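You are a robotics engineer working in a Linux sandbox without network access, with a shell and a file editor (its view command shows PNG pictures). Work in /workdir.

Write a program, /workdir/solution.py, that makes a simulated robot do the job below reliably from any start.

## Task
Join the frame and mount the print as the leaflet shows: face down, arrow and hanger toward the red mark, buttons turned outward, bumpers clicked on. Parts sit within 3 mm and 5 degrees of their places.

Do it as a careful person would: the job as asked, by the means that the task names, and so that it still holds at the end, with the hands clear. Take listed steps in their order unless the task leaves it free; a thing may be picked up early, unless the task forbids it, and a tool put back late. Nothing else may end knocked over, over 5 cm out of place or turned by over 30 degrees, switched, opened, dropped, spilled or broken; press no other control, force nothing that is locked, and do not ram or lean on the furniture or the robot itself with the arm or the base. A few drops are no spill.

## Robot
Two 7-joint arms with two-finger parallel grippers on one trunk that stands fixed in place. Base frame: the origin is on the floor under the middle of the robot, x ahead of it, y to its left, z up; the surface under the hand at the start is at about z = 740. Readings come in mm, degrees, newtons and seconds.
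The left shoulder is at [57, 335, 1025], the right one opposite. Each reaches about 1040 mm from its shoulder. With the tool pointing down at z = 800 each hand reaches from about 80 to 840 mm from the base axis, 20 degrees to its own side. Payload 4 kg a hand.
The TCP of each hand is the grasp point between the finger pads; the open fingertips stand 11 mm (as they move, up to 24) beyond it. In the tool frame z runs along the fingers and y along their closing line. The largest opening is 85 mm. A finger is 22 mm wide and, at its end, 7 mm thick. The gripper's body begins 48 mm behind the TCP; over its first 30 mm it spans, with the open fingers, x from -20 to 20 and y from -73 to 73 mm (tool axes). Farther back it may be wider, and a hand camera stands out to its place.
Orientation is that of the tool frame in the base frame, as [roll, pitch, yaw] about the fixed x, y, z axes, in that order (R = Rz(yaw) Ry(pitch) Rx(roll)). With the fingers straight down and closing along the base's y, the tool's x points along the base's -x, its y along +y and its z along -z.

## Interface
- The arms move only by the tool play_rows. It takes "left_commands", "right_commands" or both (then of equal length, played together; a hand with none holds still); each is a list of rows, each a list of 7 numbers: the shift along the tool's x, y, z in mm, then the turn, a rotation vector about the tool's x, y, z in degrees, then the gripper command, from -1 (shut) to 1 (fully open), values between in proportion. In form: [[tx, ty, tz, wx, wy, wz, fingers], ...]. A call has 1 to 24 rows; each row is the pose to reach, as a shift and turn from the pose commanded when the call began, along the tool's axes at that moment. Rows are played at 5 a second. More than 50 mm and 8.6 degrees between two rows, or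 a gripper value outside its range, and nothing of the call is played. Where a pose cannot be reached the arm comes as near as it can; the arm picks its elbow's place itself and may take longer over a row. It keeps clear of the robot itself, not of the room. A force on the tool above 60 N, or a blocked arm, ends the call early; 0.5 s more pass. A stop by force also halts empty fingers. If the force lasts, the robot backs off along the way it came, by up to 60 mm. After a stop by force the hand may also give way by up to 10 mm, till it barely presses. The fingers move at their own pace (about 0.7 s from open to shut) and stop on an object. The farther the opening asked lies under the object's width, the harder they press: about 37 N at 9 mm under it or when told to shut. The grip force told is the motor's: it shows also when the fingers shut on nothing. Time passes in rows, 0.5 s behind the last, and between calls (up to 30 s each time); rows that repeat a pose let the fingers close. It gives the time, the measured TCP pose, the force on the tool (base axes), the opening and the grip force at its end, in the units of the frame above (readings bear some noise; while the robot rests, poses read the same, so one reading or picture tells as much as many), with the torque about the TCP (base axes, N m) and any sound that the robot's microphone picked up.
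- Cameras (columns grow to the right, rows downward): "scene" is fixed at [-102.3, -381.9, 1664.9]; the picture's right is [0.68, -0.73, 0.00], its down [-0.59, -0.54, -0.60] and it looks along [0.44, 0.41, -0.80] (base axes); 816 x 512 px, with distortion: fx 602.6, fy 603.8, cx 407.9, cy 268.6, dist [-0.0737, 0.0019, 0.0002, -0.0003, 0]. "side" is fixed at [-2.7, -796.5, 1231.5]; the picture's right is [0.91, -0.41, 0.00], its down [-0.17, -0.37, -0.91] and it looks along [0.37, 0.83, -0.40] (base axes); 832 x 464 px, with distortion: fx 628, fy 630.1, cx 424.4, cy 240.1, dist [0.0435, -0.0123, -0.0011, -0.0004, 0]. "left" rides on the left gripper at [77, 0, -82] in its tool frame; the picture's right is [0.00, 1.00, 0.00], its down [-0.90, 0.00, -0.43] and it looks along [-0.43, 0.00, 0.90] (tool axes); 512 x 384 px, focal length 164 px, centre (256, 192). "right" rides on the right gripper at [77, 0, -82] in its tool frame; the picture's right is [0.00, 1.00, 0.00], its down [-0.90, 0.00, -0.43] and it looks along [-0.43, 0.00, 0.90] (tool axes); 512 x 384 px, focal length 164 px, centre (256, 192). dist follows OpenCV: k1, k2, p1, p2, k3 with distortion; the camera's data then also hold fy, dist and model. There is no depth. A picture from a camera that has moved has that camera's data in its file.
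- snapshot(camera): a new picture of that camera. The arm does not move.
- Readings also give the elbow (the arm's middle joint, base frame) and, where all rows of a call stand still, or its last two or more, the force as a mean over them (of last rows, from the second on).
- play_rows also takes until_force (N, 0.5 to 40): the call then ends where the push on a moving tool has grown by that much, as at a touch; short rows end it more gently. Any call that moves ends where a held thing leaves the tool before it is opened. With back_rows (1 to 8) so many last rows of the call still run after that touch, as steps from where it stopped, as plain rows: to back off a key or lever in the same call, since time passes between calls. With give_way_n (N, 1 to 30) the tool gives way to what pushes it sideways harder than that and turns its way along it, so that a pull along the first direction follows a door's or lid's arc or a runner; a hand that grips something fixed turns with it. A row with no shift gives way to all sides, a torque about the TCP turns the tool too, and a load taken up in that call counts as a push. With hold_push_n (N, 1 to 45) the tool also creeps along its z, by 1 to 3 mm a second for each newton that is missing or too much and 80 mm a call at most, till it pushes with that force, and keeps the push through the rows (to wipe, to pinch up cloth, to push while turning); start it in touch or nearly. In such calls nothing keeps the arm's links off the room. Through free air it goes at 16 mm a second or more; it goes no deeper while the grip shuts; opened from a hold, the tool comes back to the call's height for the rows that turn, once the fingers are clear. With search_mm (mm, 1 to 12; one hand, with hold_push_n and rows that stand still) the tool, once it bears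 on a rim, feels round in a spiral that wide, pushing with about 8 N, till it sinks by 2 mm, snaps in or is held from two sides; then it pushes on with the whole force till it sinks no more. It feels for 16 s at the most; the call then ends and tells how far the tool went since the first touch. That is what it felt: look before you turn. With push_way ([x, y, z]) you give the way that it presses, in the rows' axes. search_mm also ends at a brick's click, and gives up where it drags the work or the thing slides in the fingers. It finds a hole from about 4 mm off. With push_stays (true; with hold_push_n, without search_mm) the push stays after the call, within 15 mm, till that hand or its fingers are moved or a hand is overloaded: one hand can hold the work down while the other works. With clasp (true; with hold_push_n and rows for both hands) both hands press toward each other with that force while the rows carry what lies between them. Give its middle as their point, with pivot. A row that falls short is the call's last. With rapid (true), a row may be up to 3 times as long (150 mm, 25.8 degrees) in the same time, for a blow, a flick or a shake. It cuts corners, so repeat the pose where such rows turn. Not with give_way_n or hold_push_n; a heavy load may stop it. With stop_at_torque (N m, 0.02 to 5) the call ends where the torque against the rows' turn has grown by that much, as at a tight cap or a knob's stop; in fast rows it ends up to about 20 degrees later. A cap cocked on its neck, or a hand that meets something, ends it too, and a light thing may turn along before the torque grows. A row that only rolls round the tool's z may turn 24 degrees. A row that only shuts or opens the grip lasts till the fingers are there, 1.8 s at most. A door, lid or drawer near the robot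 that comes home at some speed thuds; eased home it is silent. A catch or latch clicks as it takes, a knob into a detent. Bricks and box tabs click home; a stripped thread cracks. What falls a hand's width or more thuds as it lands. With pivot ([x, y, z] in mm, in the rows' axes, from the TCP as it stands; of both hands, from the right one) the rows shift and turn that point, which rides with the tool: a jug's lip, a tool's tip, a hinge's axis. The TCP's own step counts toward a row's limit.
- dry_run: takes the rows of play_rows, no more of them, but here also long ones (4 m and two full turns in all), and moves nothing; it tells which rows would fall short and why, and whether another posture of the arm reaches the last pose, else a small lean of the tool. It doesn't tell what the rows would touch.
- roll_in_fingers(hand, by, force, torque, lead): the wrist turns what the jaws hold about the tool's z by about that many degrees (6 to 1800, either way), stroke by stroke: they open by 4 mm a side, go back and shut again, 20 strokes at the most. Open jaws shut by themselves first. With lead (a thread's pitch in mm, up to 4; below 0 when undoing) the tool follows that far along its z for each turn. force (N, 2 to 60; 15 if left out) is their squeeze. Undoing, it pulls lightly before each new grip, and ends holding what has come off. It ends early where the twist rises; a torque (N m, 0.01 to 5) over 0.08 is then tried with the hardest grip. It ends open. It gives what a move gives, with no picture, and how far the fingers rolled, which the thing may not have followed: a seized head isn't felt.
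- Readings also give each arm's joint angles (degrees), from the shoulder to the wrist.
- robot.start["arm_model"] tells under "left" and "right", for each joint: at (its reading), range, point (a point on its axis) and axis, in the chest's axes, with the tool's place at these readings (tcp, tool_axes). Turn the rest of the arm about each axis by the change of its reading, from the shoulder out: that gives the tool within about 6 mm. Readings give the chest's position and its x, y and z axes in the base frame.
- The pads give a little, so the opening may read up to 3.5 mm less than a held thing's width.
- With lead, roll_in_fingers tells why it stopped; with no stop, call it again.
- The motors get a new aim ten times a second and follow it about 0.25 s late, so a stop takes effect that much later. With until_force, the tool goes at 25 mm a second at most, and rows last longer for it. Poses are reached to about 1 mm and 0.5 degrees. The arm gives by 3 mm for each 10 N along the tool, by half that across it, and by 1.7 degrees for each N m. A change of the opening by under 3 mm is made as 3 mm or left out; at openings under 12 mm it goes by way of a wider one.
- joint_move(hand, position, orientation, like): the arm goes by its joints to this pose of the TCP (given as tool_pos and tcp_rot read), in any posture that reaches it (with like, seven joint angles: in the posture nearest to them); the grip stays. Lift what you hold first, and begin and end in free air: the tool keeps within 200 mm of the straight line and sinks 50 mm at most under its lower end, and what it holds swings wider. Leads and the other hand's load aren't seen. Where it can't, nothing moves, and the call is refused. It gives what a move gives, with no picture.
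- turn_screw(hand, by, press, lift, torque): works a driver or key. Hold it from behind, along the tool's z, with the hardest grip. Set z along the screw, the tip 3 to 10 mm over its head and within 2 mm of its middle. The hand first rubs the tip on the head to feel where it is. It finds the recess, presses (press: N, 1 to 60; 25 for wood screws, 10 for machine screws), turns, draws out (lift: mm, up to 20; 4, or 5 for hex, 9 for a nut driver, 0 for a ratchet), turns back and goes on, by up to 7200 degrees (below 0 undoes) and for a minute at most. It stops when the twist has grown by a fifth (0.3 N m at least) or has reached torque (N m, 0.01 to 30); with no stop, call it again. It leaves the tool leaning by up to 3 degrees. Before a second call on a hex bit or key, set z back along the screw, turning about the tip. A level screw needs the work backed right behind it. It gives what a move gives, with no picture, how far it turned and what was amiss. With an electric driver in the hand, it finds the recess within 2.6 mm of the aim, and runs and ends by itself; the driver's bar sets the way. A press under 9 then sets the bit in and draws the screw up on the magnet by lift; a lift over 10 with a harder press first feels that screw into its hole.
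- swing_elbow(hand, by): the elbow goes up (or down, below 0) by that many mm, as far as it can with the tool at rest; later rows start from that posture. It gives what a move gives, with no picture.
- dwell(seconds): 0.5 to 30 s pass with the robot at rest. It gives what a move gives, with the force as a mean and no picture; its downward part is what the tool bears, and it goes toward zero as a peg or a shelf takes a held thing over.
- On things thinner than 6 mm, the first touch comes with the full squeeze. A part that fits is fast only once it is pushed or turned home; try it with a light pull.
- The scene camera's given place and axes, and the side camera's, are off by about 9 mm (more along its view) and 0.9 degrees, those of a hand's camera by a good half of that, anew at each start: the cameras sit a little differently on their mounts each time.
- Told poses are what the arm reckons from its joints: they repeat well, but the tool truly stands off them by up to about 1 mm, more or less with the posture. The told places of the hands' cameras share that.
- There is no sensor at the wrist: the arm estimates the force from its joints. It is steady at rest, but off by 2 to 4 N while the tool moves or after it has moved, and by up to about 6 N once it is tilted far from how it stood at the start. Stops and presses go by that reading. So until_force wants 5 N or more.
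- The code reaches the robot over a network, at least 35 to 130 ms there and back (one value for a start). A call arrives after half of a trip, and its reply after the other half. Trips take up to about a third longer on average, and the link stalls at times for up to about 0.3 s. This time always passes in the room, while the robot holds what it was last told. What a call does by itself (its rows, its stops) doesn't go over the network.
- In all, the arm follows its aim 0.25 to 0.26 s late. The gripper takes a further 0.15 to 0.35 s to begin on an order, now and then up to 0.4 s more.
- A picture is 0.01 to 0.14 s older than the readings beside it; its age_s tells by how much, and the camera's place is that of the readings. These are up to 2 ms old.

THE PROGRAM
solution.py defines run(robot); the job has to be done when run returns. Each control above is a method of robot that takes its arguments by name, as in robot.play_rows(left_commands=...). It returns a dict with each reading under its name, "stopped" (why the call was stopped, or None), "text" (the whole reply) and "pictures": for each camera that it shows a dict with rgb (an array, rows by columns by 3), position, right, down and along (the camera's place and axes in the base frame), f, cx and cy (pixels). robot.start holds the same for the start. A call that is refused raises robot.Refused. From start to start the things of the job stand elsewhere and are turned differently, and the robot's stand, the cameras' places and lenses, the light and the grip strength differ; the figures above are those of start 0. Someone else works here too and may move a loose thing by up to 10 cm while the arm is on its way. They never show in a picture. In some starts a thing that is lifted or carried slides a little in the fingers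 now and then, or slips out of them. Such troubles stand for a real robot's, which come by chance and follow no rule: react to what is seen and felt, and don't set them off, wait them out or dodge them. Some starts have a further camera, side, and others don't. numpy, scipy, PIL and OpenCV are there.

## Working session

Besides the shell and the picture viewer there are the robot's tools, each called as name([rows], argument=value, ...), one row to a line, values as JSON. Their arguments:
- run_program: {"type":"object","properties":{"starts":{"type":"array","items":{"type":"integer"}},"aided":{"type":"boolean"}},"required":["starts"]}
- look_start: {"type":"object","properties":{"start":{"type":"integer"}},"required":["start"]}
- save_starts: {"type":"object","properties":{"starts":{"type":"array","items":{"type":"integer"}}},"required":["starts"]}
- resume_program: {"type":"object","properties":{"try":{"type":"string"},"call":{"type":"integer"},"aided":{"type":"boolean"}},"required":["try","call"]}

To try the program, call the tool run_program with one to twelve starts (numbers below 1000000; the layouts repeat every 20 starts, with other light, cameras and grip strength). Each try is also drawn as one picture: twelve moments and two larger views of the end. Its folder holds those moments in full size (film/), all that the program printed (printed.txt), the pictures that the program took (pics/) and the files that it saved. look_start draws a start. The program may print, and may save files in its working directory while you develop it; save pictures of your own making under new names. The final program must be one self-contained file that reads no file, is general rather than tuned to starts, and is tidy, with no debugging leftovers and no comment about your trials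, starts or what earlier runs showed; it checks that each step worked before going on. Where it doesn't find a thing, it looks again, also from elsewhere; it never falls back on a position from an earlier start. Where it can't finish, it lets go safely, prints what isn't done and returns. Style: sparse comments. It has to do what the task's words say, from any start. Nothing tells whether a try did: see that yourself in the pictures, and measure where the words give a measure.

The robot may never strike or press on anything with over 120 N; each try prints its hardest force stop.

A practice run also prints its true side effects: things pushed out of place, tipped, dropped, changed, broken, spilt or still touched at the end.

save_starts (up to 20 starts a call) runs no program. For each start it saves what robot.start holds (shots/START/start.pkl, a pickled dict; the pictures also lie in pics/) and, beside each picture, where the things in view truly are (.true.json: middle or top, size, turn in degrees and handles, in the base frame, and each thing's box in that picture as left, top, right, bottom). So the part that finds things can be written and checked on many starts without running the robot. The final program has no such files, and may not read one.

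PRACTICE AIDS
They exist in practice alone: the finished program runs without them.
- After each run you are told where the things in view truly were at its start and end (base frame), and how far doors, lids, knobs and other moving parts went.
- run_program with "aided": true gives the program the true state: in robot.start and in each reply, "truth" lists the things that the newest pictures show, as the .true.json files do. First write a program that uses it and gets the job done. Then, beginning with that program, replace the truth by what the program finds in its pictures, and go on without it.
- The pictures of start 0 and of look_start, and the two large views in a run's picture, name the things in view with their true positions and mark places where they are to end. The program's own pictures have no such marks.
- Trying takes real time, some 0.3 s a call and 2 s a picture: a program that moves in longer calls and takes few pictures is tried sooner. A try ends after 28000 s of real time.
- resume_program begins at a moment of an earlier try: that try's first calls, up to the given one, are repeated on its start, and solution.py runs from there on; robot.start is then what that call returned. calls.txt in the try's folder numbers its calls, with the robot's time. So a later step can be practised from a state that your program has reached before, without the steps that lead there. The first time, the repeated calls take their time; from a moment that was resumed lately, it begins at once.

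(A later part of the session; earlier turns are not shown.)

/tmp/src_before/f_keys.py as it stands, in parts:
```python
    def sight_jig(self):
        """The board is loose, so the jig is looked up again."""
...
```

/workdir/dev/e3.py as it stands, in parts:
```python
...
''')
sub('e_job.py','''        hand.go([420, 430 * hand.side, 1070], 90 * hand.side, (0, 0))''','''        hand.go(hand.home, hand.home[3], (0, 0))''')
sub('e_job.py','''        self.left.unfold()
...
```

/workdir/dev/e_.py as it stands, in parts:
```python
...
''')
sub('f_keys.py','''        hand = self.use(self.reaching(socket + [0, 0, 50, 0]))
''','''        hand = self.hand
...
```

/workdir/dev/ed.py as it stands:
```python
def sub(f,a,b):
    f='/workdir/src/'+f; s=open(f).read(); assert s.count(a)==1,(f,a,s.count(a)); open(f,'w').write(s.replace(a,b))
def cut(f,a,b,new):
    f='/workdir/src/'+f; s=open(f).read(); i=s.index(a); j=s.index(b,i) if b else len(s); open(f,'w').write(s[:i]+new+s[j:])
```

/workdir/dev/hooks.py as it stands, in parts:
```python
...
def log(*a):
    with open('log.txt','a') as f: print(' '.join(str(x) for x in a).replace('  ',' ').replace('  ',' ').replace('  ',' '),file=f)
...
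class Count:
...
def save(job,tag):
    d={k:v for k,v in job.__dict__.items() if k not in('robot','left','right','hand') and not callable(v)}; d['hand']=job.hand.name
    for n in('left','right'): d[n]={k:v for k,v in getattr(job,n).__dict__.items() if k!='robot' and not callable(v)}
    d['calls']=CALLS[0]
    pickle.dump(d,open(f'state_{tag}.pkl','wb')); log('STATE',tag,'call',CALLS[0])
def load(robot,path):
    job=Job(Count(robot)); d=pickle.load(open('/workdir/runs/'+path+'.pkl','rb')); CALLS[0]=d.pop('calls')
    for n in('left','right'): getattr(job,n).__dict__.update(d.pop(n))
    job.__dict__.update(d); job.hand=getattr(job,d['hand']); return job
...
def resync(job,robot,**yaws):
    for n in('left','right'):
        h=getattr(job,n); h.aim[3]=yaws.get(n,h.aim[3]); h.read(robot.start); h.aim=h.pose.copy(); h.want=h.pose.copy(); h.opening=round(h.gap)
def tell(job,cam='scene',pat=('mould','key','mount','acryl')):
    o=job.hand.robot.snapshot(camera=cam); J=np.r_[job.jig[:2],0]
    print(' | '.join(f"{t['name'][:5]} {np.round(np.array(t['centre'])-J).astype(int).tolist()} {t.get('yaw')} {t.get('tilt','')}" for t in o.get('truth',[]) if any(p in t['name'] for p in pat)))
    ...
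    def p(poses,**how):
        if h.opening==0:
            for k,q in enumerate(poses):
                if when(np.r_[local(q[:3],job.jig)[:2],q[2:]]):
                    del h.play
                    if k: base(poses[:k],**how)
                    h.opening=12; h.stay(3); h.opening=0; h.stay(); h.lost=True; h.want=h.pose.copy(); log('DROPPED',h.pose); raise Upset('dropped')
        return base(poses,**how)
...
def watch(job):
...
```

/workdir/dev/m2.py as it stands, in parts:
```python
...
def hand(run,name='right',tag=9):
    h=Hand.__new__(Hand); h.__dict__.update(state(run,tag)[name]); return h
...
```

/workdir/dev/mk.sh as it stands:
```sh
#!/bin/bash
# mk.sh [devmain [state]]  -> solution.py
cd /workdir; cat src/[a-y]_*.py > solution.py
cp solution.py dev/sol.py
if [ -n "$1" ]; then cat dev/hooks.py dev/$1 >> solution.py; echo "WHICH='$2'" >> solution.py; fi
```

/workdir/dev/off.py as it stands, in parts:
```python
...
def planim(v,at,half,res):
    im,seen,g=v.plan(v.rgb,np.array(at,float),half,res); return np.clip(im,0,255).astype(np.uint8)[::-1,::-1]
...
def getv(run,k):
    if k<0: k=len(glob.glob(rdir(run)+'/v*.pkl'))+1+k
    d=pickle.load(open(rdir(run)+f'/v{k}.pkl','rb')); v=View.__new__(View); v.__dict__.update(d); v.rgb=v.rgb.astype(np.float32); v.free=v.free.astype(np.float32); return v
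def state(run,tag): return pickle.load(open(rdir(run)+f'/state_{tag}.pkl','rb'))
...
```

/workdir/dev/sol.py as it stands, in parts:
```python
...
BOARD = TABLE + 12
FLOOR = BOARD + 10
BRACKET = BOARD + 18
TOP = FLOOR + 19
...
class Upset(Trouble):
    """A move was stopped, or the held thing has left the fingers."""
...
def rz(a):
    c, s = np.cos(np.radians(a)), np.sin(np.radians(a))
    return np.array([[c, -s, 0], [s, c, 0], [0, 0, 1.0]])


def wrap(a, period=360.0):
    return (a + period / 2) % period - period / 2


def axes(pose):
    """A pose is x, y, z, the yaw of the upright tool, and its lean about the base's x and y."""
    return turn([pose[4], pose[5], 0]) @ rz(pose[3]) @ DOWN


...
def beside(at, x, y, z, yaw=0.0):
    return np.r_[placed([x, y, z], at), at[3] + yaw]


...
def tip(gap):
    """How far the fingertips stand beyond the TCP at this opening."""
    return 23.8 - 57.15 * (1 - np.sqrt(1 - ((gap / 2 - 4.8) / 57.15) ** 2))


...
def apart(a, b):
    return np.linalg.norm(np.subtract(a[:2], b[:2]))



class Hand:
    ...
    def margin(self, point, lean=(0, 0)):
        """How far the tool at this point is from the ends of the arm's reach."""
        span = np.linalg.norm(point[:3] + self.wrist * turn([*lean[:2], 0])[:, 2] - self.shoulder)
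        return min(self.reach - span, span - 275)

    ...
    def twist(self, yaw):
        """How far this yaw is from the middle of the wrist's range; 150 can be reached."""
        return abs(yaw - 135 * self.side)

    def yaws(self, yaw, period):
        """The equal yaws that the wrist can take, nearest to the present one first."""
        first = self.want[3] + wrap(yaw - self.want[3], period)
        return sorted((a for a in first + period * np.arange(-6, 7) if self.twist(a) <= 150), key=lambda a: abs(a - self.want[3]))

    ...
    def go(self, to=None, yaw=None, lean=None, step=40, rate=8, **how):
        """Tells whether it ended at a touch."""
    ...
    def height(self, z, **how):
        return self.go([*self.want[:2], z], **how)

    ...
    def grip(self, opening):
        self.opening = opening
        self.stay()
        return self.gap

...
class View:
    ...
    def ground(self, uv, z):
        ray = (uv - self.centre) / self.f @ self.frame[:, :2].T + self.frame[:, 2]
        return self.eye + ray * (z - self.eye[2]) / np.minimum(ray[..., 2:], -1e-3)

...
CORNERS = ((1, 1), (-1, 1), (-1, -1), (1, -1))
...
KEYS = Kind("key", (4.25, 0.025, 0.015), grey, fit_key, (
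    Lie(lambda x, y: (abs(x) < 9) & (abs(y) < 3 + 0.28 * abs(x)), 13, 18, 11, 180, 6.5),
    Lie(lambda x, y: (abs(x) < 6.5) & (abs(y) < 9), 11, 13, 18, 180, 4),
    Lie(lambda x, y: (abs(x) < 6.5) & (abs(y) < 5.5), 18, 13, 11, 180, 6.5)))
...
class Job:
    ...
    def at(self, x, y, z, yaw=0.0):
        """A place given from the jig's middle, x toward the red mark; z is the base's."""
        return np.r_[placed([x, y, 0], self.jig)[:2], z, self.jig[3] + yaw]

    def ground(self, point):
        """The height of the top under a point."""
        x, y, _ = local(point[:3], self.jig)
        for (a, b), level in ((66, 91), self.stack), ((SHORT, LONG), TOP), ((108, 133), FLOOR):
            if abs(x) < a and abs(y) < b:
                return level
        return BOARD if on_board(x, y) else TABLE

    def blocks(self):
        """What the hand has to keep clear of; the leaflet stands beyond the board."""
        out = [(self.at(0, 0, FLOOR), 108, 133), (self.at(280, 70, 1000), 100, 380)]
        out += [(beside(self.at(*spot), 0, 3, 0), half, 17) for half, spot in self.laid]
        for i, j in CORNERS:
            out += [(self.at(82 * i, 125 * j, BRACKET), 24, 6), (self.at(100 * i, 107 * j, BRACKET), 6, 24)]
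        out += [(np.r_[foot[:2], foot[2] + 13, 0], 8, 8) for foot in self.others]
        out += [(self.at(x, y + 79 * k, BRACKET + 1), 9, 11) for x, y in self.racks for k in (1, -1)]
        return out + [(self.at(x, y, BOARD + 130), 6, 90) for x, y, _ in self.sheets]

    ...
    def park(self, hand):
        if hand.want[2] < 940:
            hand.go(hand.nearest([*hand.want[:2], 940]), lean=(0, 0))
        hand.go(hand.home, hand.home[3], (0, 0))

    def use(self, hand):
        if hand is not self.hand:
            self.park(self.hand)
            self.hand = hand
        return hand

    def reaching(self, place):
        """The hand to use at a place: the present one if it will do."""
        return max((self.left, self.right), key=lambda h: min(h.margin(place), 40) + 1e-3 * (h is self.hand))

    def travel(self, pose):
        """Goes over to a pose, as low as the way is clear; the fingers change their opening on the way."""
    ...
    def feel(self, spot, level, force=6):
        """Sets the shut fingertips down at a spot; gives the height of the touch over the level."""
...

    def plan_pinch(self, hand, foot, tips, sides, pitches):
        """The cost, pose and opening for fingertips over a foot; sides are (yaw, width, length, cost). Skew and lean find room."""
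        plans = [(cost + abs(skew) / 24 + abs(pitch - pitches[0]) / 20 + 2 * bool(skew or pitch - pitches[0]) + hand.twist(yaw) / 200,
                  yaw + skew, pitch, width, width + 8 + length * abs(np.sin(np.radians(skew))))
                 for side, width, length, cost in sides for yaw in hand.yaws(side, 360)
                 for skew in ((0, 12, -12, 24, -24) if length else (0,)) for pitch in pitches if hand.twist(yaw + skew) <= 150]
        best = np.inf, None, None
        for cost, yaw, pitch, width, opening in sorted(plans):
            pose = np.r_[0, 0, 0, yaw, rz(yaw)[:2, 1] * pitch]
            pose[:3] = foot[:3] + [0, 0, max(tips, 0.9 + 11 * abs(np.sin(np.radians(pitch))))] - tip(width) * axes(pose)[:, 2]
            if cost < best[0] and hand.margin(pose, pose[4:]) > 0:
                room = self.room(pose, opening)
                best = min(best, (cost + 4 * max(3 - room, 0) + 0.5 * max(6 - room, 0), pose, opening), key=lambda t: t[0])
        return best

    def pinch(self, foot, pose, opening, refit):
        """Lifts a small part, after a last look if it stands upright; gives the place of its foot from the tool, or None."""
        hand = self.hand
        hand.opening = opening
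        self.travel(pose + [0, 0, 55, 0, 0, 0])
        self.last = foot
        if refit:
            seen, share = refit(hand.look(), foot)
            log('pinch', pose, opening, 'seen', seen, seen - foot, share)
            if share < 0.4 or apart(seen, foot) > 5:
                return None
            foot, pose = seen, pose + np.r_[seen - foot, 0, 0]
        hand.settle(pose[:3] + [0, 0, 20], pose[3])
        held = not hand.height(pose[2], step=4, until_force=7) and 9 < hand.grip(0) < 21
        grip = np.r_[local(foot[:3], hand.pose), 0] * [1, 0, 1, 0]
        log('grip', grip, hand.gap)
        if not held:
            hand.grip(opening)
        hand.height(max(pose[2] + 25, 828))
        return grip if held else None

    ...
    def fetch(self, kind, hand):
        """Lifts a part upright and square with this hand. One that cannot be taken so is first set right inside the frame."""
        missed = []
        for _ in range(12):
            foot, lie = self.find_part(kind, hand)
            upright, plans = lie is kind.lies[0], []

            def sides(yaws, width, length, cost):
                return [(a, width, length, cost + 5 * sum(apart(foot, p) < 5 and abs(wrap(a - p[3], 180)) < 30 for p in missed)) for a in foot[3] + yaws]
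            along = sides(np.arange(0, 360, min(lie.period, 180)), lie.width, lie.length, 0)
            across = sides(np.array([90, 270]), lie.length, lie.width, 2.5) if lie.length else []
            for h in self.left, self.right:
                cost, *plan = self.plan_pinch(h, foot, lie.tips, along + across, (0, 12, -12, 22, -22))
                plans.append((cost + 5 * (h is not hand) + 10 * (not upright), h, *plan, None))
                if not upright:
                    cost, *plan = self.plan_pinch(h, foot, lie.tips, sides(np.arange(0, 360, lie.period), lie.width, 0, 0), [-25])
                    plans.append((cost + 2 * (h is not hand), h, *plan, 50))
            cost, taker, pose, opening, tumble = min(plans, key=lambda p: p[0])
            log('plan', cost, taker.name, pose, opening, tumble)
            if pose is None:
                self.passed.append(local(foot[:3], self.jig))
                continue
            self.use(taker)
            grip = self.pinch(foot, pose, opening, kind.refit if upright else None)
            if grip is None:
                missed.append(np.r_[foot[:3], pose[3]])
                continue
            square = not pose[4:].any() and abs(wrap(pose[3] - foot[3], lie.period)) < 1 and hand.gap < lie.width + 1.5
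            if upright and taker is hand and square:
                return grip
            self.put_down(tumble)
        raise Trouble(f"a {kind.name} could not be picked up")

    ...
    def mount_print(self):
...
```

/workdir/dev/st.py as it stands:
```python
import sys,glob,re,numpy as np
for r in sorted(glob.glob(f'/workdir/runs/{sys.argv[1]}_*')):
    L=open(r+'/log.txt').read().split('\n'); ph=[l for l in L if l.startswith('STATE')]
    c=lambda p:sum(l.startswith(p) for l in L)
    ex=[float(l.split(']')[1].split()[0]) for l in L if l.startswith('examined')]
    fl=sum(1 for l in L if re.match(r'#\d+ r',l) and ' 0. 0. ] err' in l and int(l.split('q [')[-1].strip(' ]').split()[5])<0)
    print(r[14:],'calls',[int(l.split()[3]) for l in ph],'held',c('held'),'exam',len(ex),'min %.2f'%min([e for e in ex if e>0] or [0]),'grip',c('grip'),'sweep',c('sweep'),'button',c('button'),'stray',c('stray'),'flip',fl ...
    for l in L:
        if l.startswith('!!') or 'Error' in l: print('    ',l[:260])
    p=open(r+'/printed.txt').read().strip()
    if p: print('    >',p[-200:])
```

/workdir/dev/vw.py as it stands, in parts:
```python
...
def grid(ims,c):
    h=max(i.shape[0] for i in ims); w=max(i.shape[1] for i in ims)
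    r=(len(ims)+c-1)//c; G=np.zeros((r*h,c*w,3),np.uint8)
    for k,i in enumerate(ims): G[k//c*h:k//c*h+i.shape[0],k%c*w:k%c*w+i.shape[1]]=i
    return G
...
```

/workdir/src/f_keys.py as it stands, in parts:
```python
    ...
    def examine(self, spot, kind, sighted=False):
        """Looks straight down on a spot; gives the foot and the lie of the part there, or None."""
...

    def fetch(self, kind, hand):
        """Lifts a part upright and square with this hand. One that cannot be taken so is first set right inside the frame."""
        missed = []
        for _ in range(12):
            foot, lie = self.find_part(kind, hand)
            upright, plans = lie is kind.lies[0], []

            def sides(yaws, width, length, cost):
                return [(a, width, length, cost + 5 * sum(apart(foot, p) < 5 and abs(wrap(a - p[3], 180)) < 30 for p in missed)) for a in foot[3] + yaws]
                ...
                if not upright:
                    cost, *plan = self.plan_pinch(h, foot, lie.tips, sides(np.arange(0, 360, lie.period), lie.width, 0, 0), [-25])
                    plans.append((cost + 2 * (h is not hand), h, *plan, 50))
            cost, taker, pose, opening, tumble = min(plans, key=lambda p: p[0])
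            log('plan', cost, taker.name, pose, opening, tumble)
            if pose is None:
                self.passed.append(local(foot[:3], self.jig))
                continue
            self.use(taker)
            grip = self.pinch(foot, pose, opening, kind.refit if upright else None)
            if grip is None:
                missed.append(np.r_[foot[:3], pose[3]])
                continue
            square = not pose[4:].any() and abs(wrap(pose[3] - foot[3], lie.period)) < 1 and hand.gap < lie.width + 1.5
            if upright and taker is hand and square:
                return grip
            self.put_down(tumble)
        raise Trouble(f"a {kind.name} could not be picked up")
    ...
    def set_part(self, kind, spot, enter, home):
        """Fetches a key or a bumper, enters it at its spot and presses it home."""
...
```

```bash
cd /workdir && python3 dev/st.py 066; grep -h "held sheet" runs/066_*/log.txt | cut -d']' -f1,2 | cut -c11-42 | paste - - - -; awk '/STATE 8/,0' runs/066_start121/log.txt | grep -v '^#' | cut -c1-210 | grep -v "^VIEW\|^specks\|^felt\|^pressed" | head -90
```

```text
066_start112 calls [69, 179, 412, 463, 513, 576, 625, 732, 834] held 8 exam 8 min 0.83 grip 8 sweep 0 button 12 stray 0 flip 0 short 0
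066_start113 calls [69, 176, 459, 511, 560, 623, 672, 774, 885] held 8 exam 8 min 0.76 grip 8 sweep 0 button 12 stray 0 flip 0 short 0
066_start114 calls [69, 231, 444, 495, 544, 607, 656, 762, 845] held 8 exam 6 min 0.78 grip 6 sweep 0 button 12 stray 1 flip 0 short 0
     !! r [467.97 -29.6 830. -89.95 0. -0. ] pose [467.7 -28.9 830.6 -89.7 -0. 0.1] Upset('the right hand was stopped: stopped in row 7 (right hand): the held thing left the tool; the commanded pose is now the measured one')
066_start115 calls [69, 202, 532, 583, 633, 696, 745, 850, 935] held 8 exam 9 min 0.76 grip 9 sweep 0 button 12 stray 0 flip 0 short 0
066_start116 calls [69, 177, 418, 470, 519, 582, 631, 737, 824] held 8 exam 7 min 0.80 grip 7 sweep 0 button 12 stray 0 flip 0 short 0
066_start117 calls [69, 226, 471, 523, 573, 636, 685, 784, 943] held 8 exam 11 min 0.80 grip 11 sweep 0 button 12 stray 1 flip 0 short 0
     !! r [467.96 20.12 830. -90.02 0. 0. ] pose [468.9 20.4 830.4 -89.9 -0.1 0.1] Upset('the right hand was stopped: stopped in row 9 (right hand): the held thing left the tool; the commanded pose is now the measured one')
066_start118 calls [69, 185, 378, 429, 478, 541, 590, 691, 779] held 8 exam 6 min 0.81 grip 6 sweep 0 button 12 stray 0 flip 0 short 0
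066_start119 calls [69, 180, 425, 477, 526, 589, 639, 744, 861] held 8 exam 8 min 0.64 grip 8 sweep 0 button 12 stray 0 flip 0 short 0
066_start120 calls [69, 201, 469, 521, 571, 634, 683, 811, 895] held 8 exam 7 min 0.86 grip 7 sweep 0 button 14 stray 1 flip 0 short 0
     !! r [417.24 20.31 830. -90. -0. -0. ] pose [ 344.9 -113.5 828.8 -87. -0.61 0.27] Upset('the right hand was stopped: stopped in row 4 (right hand): the held thing left the tool; the commanded pose is now the measured one')
066_start121 calls [85, 207] held 4 exam 18 min 0.65 grip 17 sweep 0 button 0 stray 0 flip 0 short 0
     !! l [545.41 -55.75 808.5 225.25 -1.65 -11.89] pose [544.97 -55.51 809.2 225.28 -1.72 -12.02] Upset('the left hand was stopped: stopped in row 5 (left hand): the held thing left the tool; the commanded pose is now the measured one')
    > ped, as a key could not be picked up. Not done: pressing in the keys, laying in the acrylic, laying in the mount, laying in the print, laying in the back, turning the buttons, clicking on the bumpers.
066_start122 calls [69, 178, 409, 461, 511, 574, 623, 765, 848] held 8 exam 8 min 0.82 grip 8 sweep 0 button 15 stray 0 flip 0 short 0
066_start123 calls [69, 175, 476, 525, 574, 637, 686, 789, 881] held 8 exam 8 min 0.81 grip 8 sweep 0 button 12 stray 0 flip 0 short 0
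 [-1.07 -0.28 -0.62] 0.626485780	 [-1.14 -0.07 -0.12] 0.781489461	 [ 0.01 0.05 -0.16] 0.7788353730	 [ 0.19 -0.71 0.13] 0.6783151292
 [-1.54 -0.48 0.15] 0.5993022564	 [-1.57 -0.18 -0.08] 0.751192588	 [-0.49 -2.03 0.01] 0.7811539420	 [-0.13 -0.26 -0.07] 0.695358813
 [-0.93 -1.56 0.23] 0.6306976245	 [ 1.11 -0.18 -0.05] 0.796675962	 [-6.1 -1.75 -3.36] 0.8065558268	 [-0.45 -0.97 -0.52] 0.592642674
 [ 0.91 -3. -0.25] 0.59045728629	 [-0.25 1.05 0.07] 0.81837556763	 [ 1.46 0.35 -0.07] 0.8190715493	 [ 1.28 -0.13 0.14] 0.6866396588
 [-2.91 -4.09 -2.34] 0.592952861	 [-0.41 0.81 -0.31] 0.7724280487	 [ 1.39 -1.37 0.19] 0.7878859142	 [ 1.14 -0.53 -0.12] 0.628149908
 [-0.26 -1.66 -0.28] 0.660389541	 [ 1.61 0.87 -0.02] 0.7753687154	 [ 0.67 -0.08 0.29] 0.7674900383	 [ 1.57 -0.49 0.01] 0.6930085723
 [-1.03 -1.61 -0.46] 0.630259869	 [-1.42 -1.07 -0.14] 0.805749026	 [-2.16 0.21 -0.14] 0.8095558114	 [-0.07 -0.52 0.28] 0.7021588899
 [-2.41 -2.01 -0.26] 0.541511970	 [-1.68 -1.11 -0.58] 0.777070833	 [-1.26 -1.27 -0.22] 0.755106187	 [-0.47 -0.51 0.05] 0.6214271219
 [-1.8 -3.26 -1.59] 0.6321624707	 [-0.08 -1.04 0.31] 0.8076878777	 [-0.98 -1.3 -0.01] 0.7890982703	 [-7.23 -3.5 -4.17] 0.5646504655
 [-1.74 -2.44 -0.2 ] 0.620407134	 [ 0.44 -1.09 0.04] 0.8070099930	 [0.22 1.78 0.2 ] 0.808075742972	 [ 0.53 -0.15 -0.09] 0.597437368
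 [-2.17 -2.69 0.02] 0.5892322582	 [-0.63 -0.88 -0.36] 0.802778062	 [-6.62 0.34 0.13] 0.82541926048	 [ 0.25 -1.27 -0.01] 0.580957702
STATE 8 call 207
jig [-0.13 -1.24 0. 0.27] 0.898876404494382
examined [300.31 -46.52 752. ] 0.8862165 [302.32 -46. 752. 16. ] 0
plan 0.305 left [302.32 -46. 782.3 196. 0. -0. ] 19.0 None
pinch [302.32 -46. 782.3 196. 0. -0. ] 19.0 seen [301.59 -46.02 752. 15.8 ] [-0.74 -0.02 0. -0.2 ] 0.8636363636363636
grip [ 0.51 0. -29.5 0. ] 11.1
socket [0.64 2.05 0. 0. ] 1.0
sunk -5.800000000000068 [-0.3 -1.2 4.4]
socket colour 0.017246276
examined [312.97 75.78 752. ] 0.8525423 [314.39 73.74 752. 100. ] 0
plan 0.17499999999999993 left [314.39 73.74 782.3 100. -0. -0. ] 19.0 None
pinch [314.39 73.74 782.3 100. -0. -0. ] 19.0 seen [314.41 74.48 752. 99.2 ] [ 0.01 0.74 0. -0.8 ] 1.0
grip [ 0.17 -0. -30. 0. ] 10.7
socket [0.61 1.42 0. 0. ] 1.0
sunk -6.100000000000023 [1.7 0.6 5.3]
socket colour 0.021190831
examined [336.53 121.94 752. ] 0.8463151 [337.23 118.98 752. 176. ] 0
plan 0.205 left [337.23 118.98 782.3 176. -0. -0. ] 19.0 None
pinch [337.23 118.98 782.3 176. -0. -0. ] 19.0 seen [336.93 119.01 752. 178.39] [-0.3 0.03 0. 2.39] 0.8636363636363636
grip [ 0.54 -0. -30.4 0. ] 11.1
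socket [0.1 0.66 0. 0. ] 1.0
!! l [545.41 -55.75 808.5 225.25 -1.65 -11.89] pose [544.97 -55.51 809.2 225.28 -1.72 -12.02] Upset('the left hand was stopped: stopped in row 5 (left hand): the held thing left the tool; the commanded pose is 
socket colour 0.21295299
jig [ 0.61 1.13 0. -0.24] 0.9541984732824428
examined [549.89 -56.21 786.13] 0 None None
examined [ 351.47 -104.5 752. ] 0.85400766 [ 354.02 -105.02 752. 16. ] 0
plan 2.9622311883839143 left [ 354.02 -105.02 782.15 106. -0. -0. ] 26.0 None
pinch [ 354.02 -105.02 782.15 106. -0. -0. ] 26.0 seen [ 353.87 -104.76 752. 15.33] [-0.15 0.25 0. -0.67] 1.0
grip [ -0.07 -0. -30.7 0. ] 18.1
examined [452.47 49.59 762. 0.01] 0.8377023 [453.38 48.75 762. 44. ] 0
plan 0.44499999999999984 left [453.38 48.75 792.3 224. 0. -0. ] 19.0 None
pinch [453.38 48.75 792.3 224. 0. -0. ] 19.0 seen [452.97 48.18 762. 44.59] [-0.41 -0.57 0. 0.59] 0.8695652173913043
grip [ -0.41 -0. -29.6 0. ] 10.7
socket [ 0.42 -0.11 0. 0. ] 1.0
sunk -5.7999999999999545 [ 0.7 -0.2 4.4]
socket colour 0.017423743
examined [589.08 2.61 752. ] 0.64578086 [588.61 -0.8 752. 132. ] 1
plan 49.03417129444086 left [583.91 -2.33 779.26 18. 3.71 -11.41] 28.321259575364405 None
grip [ 4.63 -0. -35.1 0. ] 27.3
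examined [588.61 -0.8 752. 132. ] 0.6726045 [588.66 -1.01 752. 132. ] 1
plan 53.82615981690921 left [583.96 -2.54 779.26 18. 3.71 -11.41] 28.321259575364405 None
grip [ 4.8 -0. -35. 0. ] 27.3
examined [588.66 -1.01 752. 132. ] 0.6939425 [588.32 -0.74 752. 132. ] 1
plan 55.46941750068248 right [588.32 -0.74 779.65 -48. 0. 0. ] 26.0 None
grip [ 0.36 -0. -33.3 0. ] 26.5
examined [588.32 -0.74 752. 132. ] 0.69941866 [588.27 -1.15 752. 128. ] 1
plan 58.10042960900662 left [583.47 -2.34 779.26 14. 2.9 -11.64] 28.321259575364405 None
grip [ 5.59 0. -35. 0. ] 27.3
examined [588.27 -1.15 752. 128. ] 0.68699795 [588.65 -0.7 752. 132. ] 1
plan 60.21632346081632 left [580.56 2.9 778.94 156. -8.95 -20.1 ] 31.2875763599854 None
grip [ -8.62 -0. -35.4 0. ] 30.4
examined [588.65 -0.7 752. 132. ] 0.70882535 [588.66 -0.67 752. 132. ] 1
plan 63.8471819320852 left [583.95 -2.2 779.26 18. 3.71 -11.41] 28.321259575364405 None
grip [ 5.17 0. -34.9 0. ] 27.3
examined [588.66 -0.67 752. 132. ] 0.69973814 [588.82 -0.82 752. 128. ] 1
plan 66.20972130299481 left [584.02 -2.02 779.26 14. 2.9 -11.64] 28.321259575364405 None
grip [ 5.18 0. -35. 0. ] 27.3
examined [588.82 -0.82 752. 128. ] 0.70301735 [588.59 -0.93 752. 128. ] 1
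plan 66.58357727480526 right [582.44 6.94 778.98 -52. -19.7 -15.39] 26.0 50
grip [ 9.15 -0. -35.7 0. ] 26.0
examined [588.59 -0.93 752. 128. ] 0.72036016 [588.24 -1.11 752. 128. ] 1
plan 71.47098632836467 right [588.24 -1.11 779.65 -52. 0. 0. ] 26.0 None
grip [ 0.32 0. -33.3 0. ] 26.5
examined [588.24 -1.11 752. 128. ] 0.7320187 [588.7 -1.04 752. 132. ] 1
plan 73.63655838368393 left [584. -2.56 779.26 18. 3.71 -11.41] 28.321259575364405 None
grip [ 5.71 0. -35.1 0. ] 27.3
examined [588.7 -1.04 752. 132. ] 0.70204175 [588.44 -0.73 752. 132. ] 1
plan 75.46941750068248 right [588.44 -0.73 779.65 -48. 0. 0. ] 26.0 None
grip [ -0.13 -0. -33.5 0. ] 26.5
examined [588.44 -0.73 752. 132. ] 0.70569855 [588.74 -0.91 752. 128. ] 1
plan 76.55505954834271 left [583.95 -2.11 779.26 14. 2.9 -11.64] 28.321259575364405 None
grip [ 5.11 0. -35. 0. ] 27.3
```

```bash
cd /workdir/dev && ./mk.sh && python3 - <<'E'
from off import *
r=(66,121); st=state(r,8); J=st['jig']; print(J)
v=getv(r,-1); v2=getv(r,5)
a=planim(v,np.r_[J[0]+110,J[1]-50,762,0],(60,90),0.25); b=planim(v2,np.r_[J[:2],760,0],(150,170),0.625)
vw.save('a',vw.grid([a,b],2))
E
grep -n "^examined\|^jig" ../runs/066_start121/log.txt | head -12 | cut -c1-60; sed -n '/^examined \[589.08/,+3p' ../runs/066_start121/log.txt | cut -c1-150;  grep -B14 '^examined \[589.08' ../runs/066_start121/log.txt | cut -c1-110; grep -A2 'socket colour 0.017423743' ../runs/066_start121/log.txt | cut -c1-100;  awk '/socket colour 0.017423743/,/^specks/' ../runs/066_start121/log.txt | tail -8 | cut -c1-100
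```

```text
[466.99  49.71 770.    -0.02]
193:jig [-0.13 -1.24 0. 0.27] 0.898876404494382
202:examined [300.31 -46.52 752. ] 0.8862165 [302.32 -46. 75
264:examined [312.97 75.78 752. ] 0.8525423 [314.39 73.74 75
315:examined [336.53 121.94 752. ] 0.8463151 [337.23 118.98 
340:jig [ 0.61 1.13 0. -0.24] 0.9541984732824428
344:examined [549.89 -56.21 786.13] 0 None None
352:examined [ 351.47 -104.5 752. ] 0.85400766 [ 354.02 -105
372:examined [452.47 49.59 762. 0.01] 0.8377023 [453.38 48.7
465:examined [589.08 2.61 752. ] 0.64578086 [588.61 -0.8 752
478:examined [588.61 -0.8 752. 132. ] 0.6726045 [588.66 -1.0
491:examined [588.66 -1.01 752. 132. ] 0.6939425 [588.32 -0.
507:examined [588.32 -0.74 752. 132. ] 0.69941866 [588.27 -1
examined [589.08 2.61 752. ] 0.64578086 [588.61 -0.8 752. 132. ] 1
plan 49.03417129444086 left [583.91 -2.33 779.26 18. 3.71 -11.41] 28.321259575364405 None
#467 l [534.63 57.05 828. 135.01 0. 0. ] err [ 0.15 0.64 -0.1 -0.11 -0.07 -0.07] gap 30.0 el 1312 F [1.7 0. 0. ] T [-0.11 0.29 -0.07] q [ 16 47 -24 81
#468 l [583.91 -2.33 834.26 18. 3.71 -11.41] err [-0.54 0.52 -0.06 -0.16 0.31 0.21] gap 30.0 el 1259 F [ 1.7 -1.3 -1.2] T [0.09 0.24 0.05] q [ 17 57 -
VIEW 72 left [ 404.82 -230.45 902.33 -0. -0.1 -0.1 ]
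specks []
#454 l [447.48 -20.41 905. 0.01 0. 0. ] err [-0.11 -0.3 -0.2 -0.01 -0.1 -0.1 ] gap 85.3 el 1300 F [ 1.7 0.1 -2
VIEW 73 left [445.22 -21.35 902.73 -0. -0.1 -0.1 ]
specks []
#457 l [447.46 119.59 905. 0.01 0. 0. ] err [-0.78 0.1 -0.3 -0.11 -0.3 -0.2 ] gap 85.3 el 1335 F [ 0.4 -1.4 -0
VIEW 74 left [444.52 118.65 902.13 -0. -0.1 -0.1 ]
specks []
#460 l [467.47 49.59 905. 90.01 -0. 0. ] err [ 0.1 -0.5 -0.7 0.19 0. 0. ] gap 85.3 el 1354 F [ 1.1 -0.5 0.4] T
VIEW 75 left [467.8 46.49 902.3 90.1 -0. 0.1 ]
specks [array([589.08, 2.61, 752. , 0.51])]
#463 l [534.63 57.05 828. 135.01 -0. 0. ] err [-0.05 1.14 -0.1 -0.11 -0. 0. ] gap 30.0 el 1312 F [ 2.6 -2.7 -0
#464 l [534.63 57.05 823. 135.01 0. 0. ] err [ 0.25 0.84 0.4 -0.11 -0. 0. ] gap 30.0 el 1310 F [ 2.8 -1.3 1.6]
VIEW 76 left [536.92 55.73 821.3 134.9 -0. 0. ]
examined [589.08 2.61 752. ] 0.64578086 [588.61 -0.8 752. 132. ] 1
socket colour 0.017423743
#396 l [ 494.57 -111.06 905. 225.01 0. 0. ] err [ 0.1 0.35 0.2 0.09 -0.07 -0.07] gap 30.4 el 1299 F 
#397 l [549.01 -56.6 905. 225.01 0. 0. ] err [ 0.37 0.09 -0.2 -0.01 -0.28 0.14] gap 30.4 el 1295 F [
#411 l [549.01 -56.6 797.6 225.01 0. -0. ] err [ 0.27 0.09 7.6 -0.01 0.07 0.21] gap 0.0 el 1260 F [ 
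felt 0.6000000000000227
#412 l [549.27 -56.51 828. 225.01 0. 0. ] err [-0.7 0.6 -0.5 -0.01 -0.14 -0.28] gap 0.0 el 1272 F [1
#413 l [549.27 -56.51 940. 225.01 -0. 0. ] err [-1.4 -0.2 0.7 -0.11 0.21 -0.21] gap 85.7 el 1304 F [
#415 l [447.48 -20.41 940. 0.01 0. 0. ] err [-0.11 0.3 -0.3 -0.21 -0. -0.4 ] gap 85.3 el 1352 F [ 3.
#416 l [447.48 -20.41 905. 0.01 0. 0. ] err [-0.71 0. -0.5 -0.01 0.1 -0.3 ] gap 85.3 el 1341 F [ 1. 
VIEW 62 left [445. -20.47 902.6 0. 0.1 -0.3 ]
specks []
```

View /workdir/view/a.png

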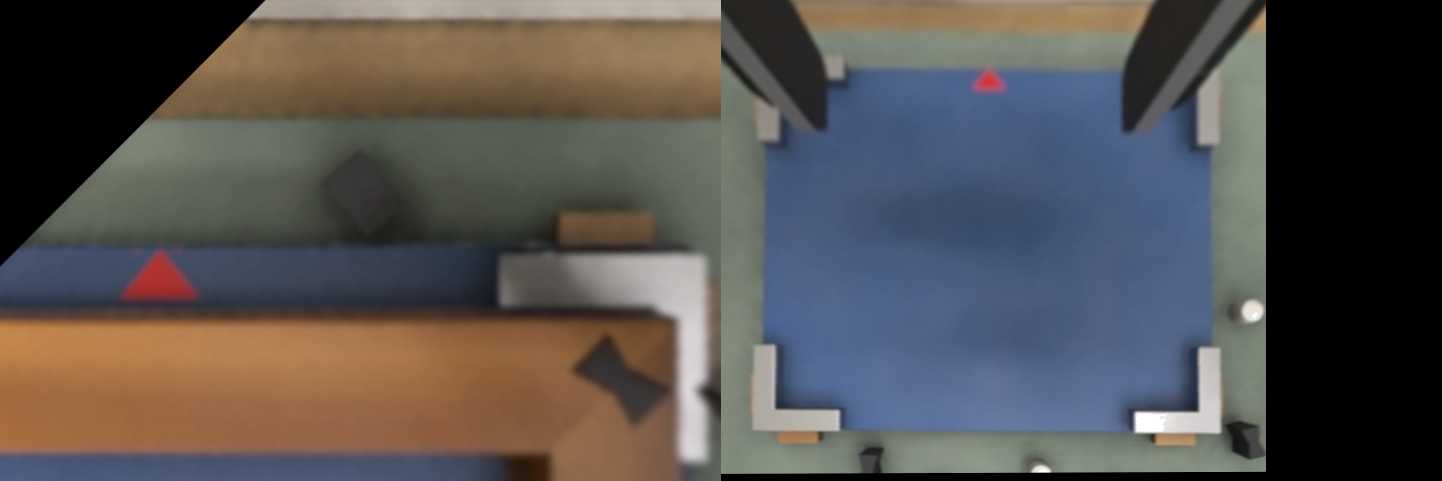

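```bash
cd /workdir/dev && cat > e71.py <<'E'
from ed import *
sub('e_job.py','''            out += [(self.at(82 * i, 125 * j, BRACKET), 24, 6), (self.at(100 * i, 107 * j, BRACKET), 6, 24)]
''','''            out += [(self.at(82 * i, 125 * j, BRACKET), 24, 6), (self.at(100 * i, 107 * j, BRACKET), 6, 24)]
            out += [(self.at(86 * i, 137 * j, BOARD + 6), 12, 4), (self.at(112 * i, 111 * j, BOARD + 6), 4, 12)]
''')
cut('f_keys.py','    def plan_pinch(','    def pinch(','''    def plan_pinch(self, hand, foot, tips, sides, pitches, shifts=(0,)):
        """The cost, pose and opening for fingertips over a foot; sides are (yaw, width, length, cost). Skew, lean and shift find room."""
        plans = [(cost + abs(skew) / 24 + abs(pitch - pitches[0]) / 20 + abs(shift) / 2 + 2 * bool(skew or pitch - pitches[0] or shift) + hand.twist(yaw) / 200,
                  yaw + skew, pitch, shift, width, width + 8 + length * abs(np.sin(np.radians(skew))))
                 for side, width, length, cost in sides for yaw in hand.yaws(side, 360)
                 for skew, pitch, shift in product((0, 12, -12, 24, -24) if length else (0,), pitches, shifts) if hand.twist(yaw + skew) <= 150]
        best = np.inf, None, None
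        for cost, yaw, pitch, shift, width, opening in sorted(plans):
            pose = np.r_[0, 0, 0, yaw, rz(yaw)[:2, 1] * pitch]
            pose[:3] = foot[:3] + rz(yaw) @ [shift, 0, max(tips, 0.9 + 11 * abs(np.sin(np.radians(pitch))))] - tip(width) * axes(pose)[:, 2]
            if cost < best[0] and hand.margin(pose, pose[4:]) > 0:
                room = self.room(pose, opening)
                best = min(best, (cost + 4 * max(3 - room, 0) + 0.5 * max(6 - room, 0), pose, opening), key=lambda t: t[0])
        return best

    def plan_fetch(self, hand, foot, lie, upright, missed):
        """The best way to take a part: cost, hand, pose, opening, and the lean at which a fallen part is then stood up."""
        def sides(yaws, width, length, cost):
            return [(a, width, length, cost + 5 * sum(apart(foot, p) < 5 and abs(wrap(a - p[3], 180)) < 30 for p in missed)) for a in yaws]
        ways = sides(foot[3] + np.arange(0, 360, min(lie.period, 180)), lie.width, lie.length, 0)
        if lie.length:
            ways += sides(foot[3] + np.array([90, 270]), lie.length, lie.width, 2.5)
            ways += sides(self.jig[3] + np.arange(0, 360, 90), np.hypot(lie.length, lie.width), 0, 7)
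        plans = []
        for h in self.left, self.right:
            cost, *plan = self.plan_pinch(h, foot, lie.tips, ways, (0, 12, -12, 22, -22), (0, 7, -7))
            plans.append((cost + 5 * (h is not hand) + 10 * (not upright), h, *plan, None))
            if not upright:
                cost, *plan = self.plan_pinch(h, foot, lie.tips, sides(foot[3] + np.arange(0, 360, lie.period), lie.width, 0, 0), [-25])
                plans.append((cost + 2 * (h is not hand), h, *plan, 50))
        return min(plans, key=lambda p: p[0])

''')
cut('f_keys.py','            upright, plans = lie is','            log(\'plan\'','''            upright = lie is kind.lies[0]
            cost, taker, pose, opening, tumble = self.plan_fetch(hand, foot, lie, upright, missed)
''')
sub('f_keys.py',"square = not pose[4:].any() and abs(","square = not pose[4:].any() and apart(pose, foot) < 1 and abs(")
E
python3 e71.py && ./mk.sh && cat > cov.py <<'E'
from off import *
import sol
class Rb: start=pickle.load(open('../shots/1/start.pkl','rb'))
job=Job(Rb); d=state((66,121),8); d.pop('calls'); d.pop('hand')
for n in('left','right'): getattr(job,n).__dict__.update(d.pop(n))
job.__dict__.update(d)
for name,(x,y) in dict(far=(119,-50),farstop=(119,-88),near=(-119,0),side=(0,-144),ledge=(103,0),ledgeS=(0,128),inwall=(50,0),incorner=(50,75),incorner2=(44,69),top=(80,30),out=(135,0),out2=(150,0)).items():
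    o=[]; t=time.time()
    for li,yaw in (0,0),(0,40),(1,0),(1,45),(1,90):
        f=job.at(x,y,0,yaw); f[2]=job.ground(f)
        c,h,pose,op,tu=job.plan_fetch(job.left,f,KEYS.lies[li],li==0,[])
        o.append('%5.1f/%4.1f'%(c,job.room(pose,op)))
    print(name.ljust(10),*o,'%.1fs'%((time.time()-t)/5))
E
python3 cov.py
```

```text
far          6.8/ 6.0  13.8/ 6.0  17.0/ 5.5  24.0/ 5.5  19.5/ 5.5 1.7s
farstop     14.9/ 1.6  18.9/ 0.8  27.8/ 1.0  40.2/-1.7  30.2/ 1.0 2.7s
near         5.7/ 7.0  10.7/ 2.7   9.6/ 1.4  22.7/ 7.0  18.2/ 7.0 1.7s
side         8.2/ 7.0  12.7/ 7.0  18.2/ 7.0  22.7/ 7.0   9.1/ 1.4 1.9s
ledge        6.7/ 5.0  13.7/ 5.0  17.0/ 4.4  23.9/ 4.6  19.5/ 4.3 1.5s
ledgeS       8.7/ 5.0  13.2/ 5.0  19.1/ 4.3  23.4/ 4.6  16.5/ 4.4 1.7s
inwall       5.7/ 6.0  12.7/ 6.0  14.7/ 0.2  23.4/ 4.6  19.1/ 4.3 1.6s
incorner    46.7/-7.0  44.7/-5.0  62.9/-10.5  54.1/-8.6  62.5/-10.5 2.4s
incorner2   19.7/-1.0  17.7/ 1.0  40.1/-2.7  34.9/-0.6  40.1/-2.7 2.6s
top          0.7/ 6.7   0.5/ 6.7   9.8/ 1.3   9.6/ 1.3   9.4/ 1.3 0.1s
out          3.8/10.0   4.6/ 3.9   0.7/ 9.5   6.6/ 2.0  16.3/10.0 0.4s
out2         3.8/10.0   4.6/ 5.9   0.7/10.0  15.2/ 4.7  16.3/10.0 0.4s
```

```bash
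cd /workdir/dev && cat > e72.py <<'E'
from ed import *
sub('f_keys.py','''    def fetch(self, kind, hand):''','''    def drag(self, foot, lie):
        """Draws a part out of a corner, with the fingertips on its top."""
        hand = self.use(self.reaching(foot + [0, 0, 50, 0]))
        ends = [beside(np.r_[foot[:3], self.jig[3] + a], 20, 0, 0, foot[3] - a) for a in range(0, 360, 45)]
        end = min((p for p in ends if self.ground(p) <= foot[2]), key=lambda p: self.plan_fetch(hand, p, lie, True, [])[0], default=foot)
        poses = [np.r_[foot[:2], foot[2] + lie.level + tip(0), yaw, 0, 0] for yaw in hand.yaws(self.jig[3], 90)]
        hand.opening = 0
        self.travel(max(poses, key=lambda p: self.room(p, 0)) + [0, 0, 30, 0, 0, 0])
        self.feel(foot, foot[2] + lie.level)
        hand.go([*end[:2], hand.pose[2] - 1.5], step=3, bears=True)
        hand.height(828)
        self.last = end

    def fetch(self, kind, hand):''')
sub('f_keys.py','''            self.use(taker)
''','''            if len(missed) % 3 == 2 or self.room(pose, opening) < -1 and not missed:
                self.drag(foot, lie)
                missed.append(foot + [99, 0, 0, 0])
                continue
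            self.use(taker)
''')
E
python3 e72.py; sed -n '/def fetch(/,/could not be picked/p' ../src/f_keys.py
```

```text
    def fetch(self, kind, hand):
        """Lifts a part upright and square with this hand. One that cannot be taken so is first set right inside the frame."""
        missed = []
        for _ in range(12):
            foot, lie = self.find_part(kind, hand)
            upright = lie is kind.lies[0]
            cost, taker, pose, opening, tumble = self.plan_fetch(hand, foot, lie, upright, missed)
            log('plan', cost, taker.name, pose, opening, tumble)
            if pose is None:
                self.passed.append(local(foot[:3], self.jig))
                continue
            if len(missed) % 3 == 2 or self.room(pose, opening) < -1 and not missed:
                self.drag(foot, lie)
                missed.append(foot + [99, 0, 0, 0])
                continue
            self.use(taker)
            grip = self.pinch(foot, pose, opening, kind.refit if upright else None)
            if grip is None:
                missed.append(np.r_[foot[:3], pose[3]])
                continue
            square = not pose[4:].any() and apart(pose, foot) < 1 and abs(wrap(pose[3] - foot[3], lie.period)) < 1 and hand.gap < lie.width + 1.5
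            if upright and taker is hand and square:
                return grip
            self.put_down(tumble)
        raise Trouble(f"a {kind.name} could not be picked up")
```

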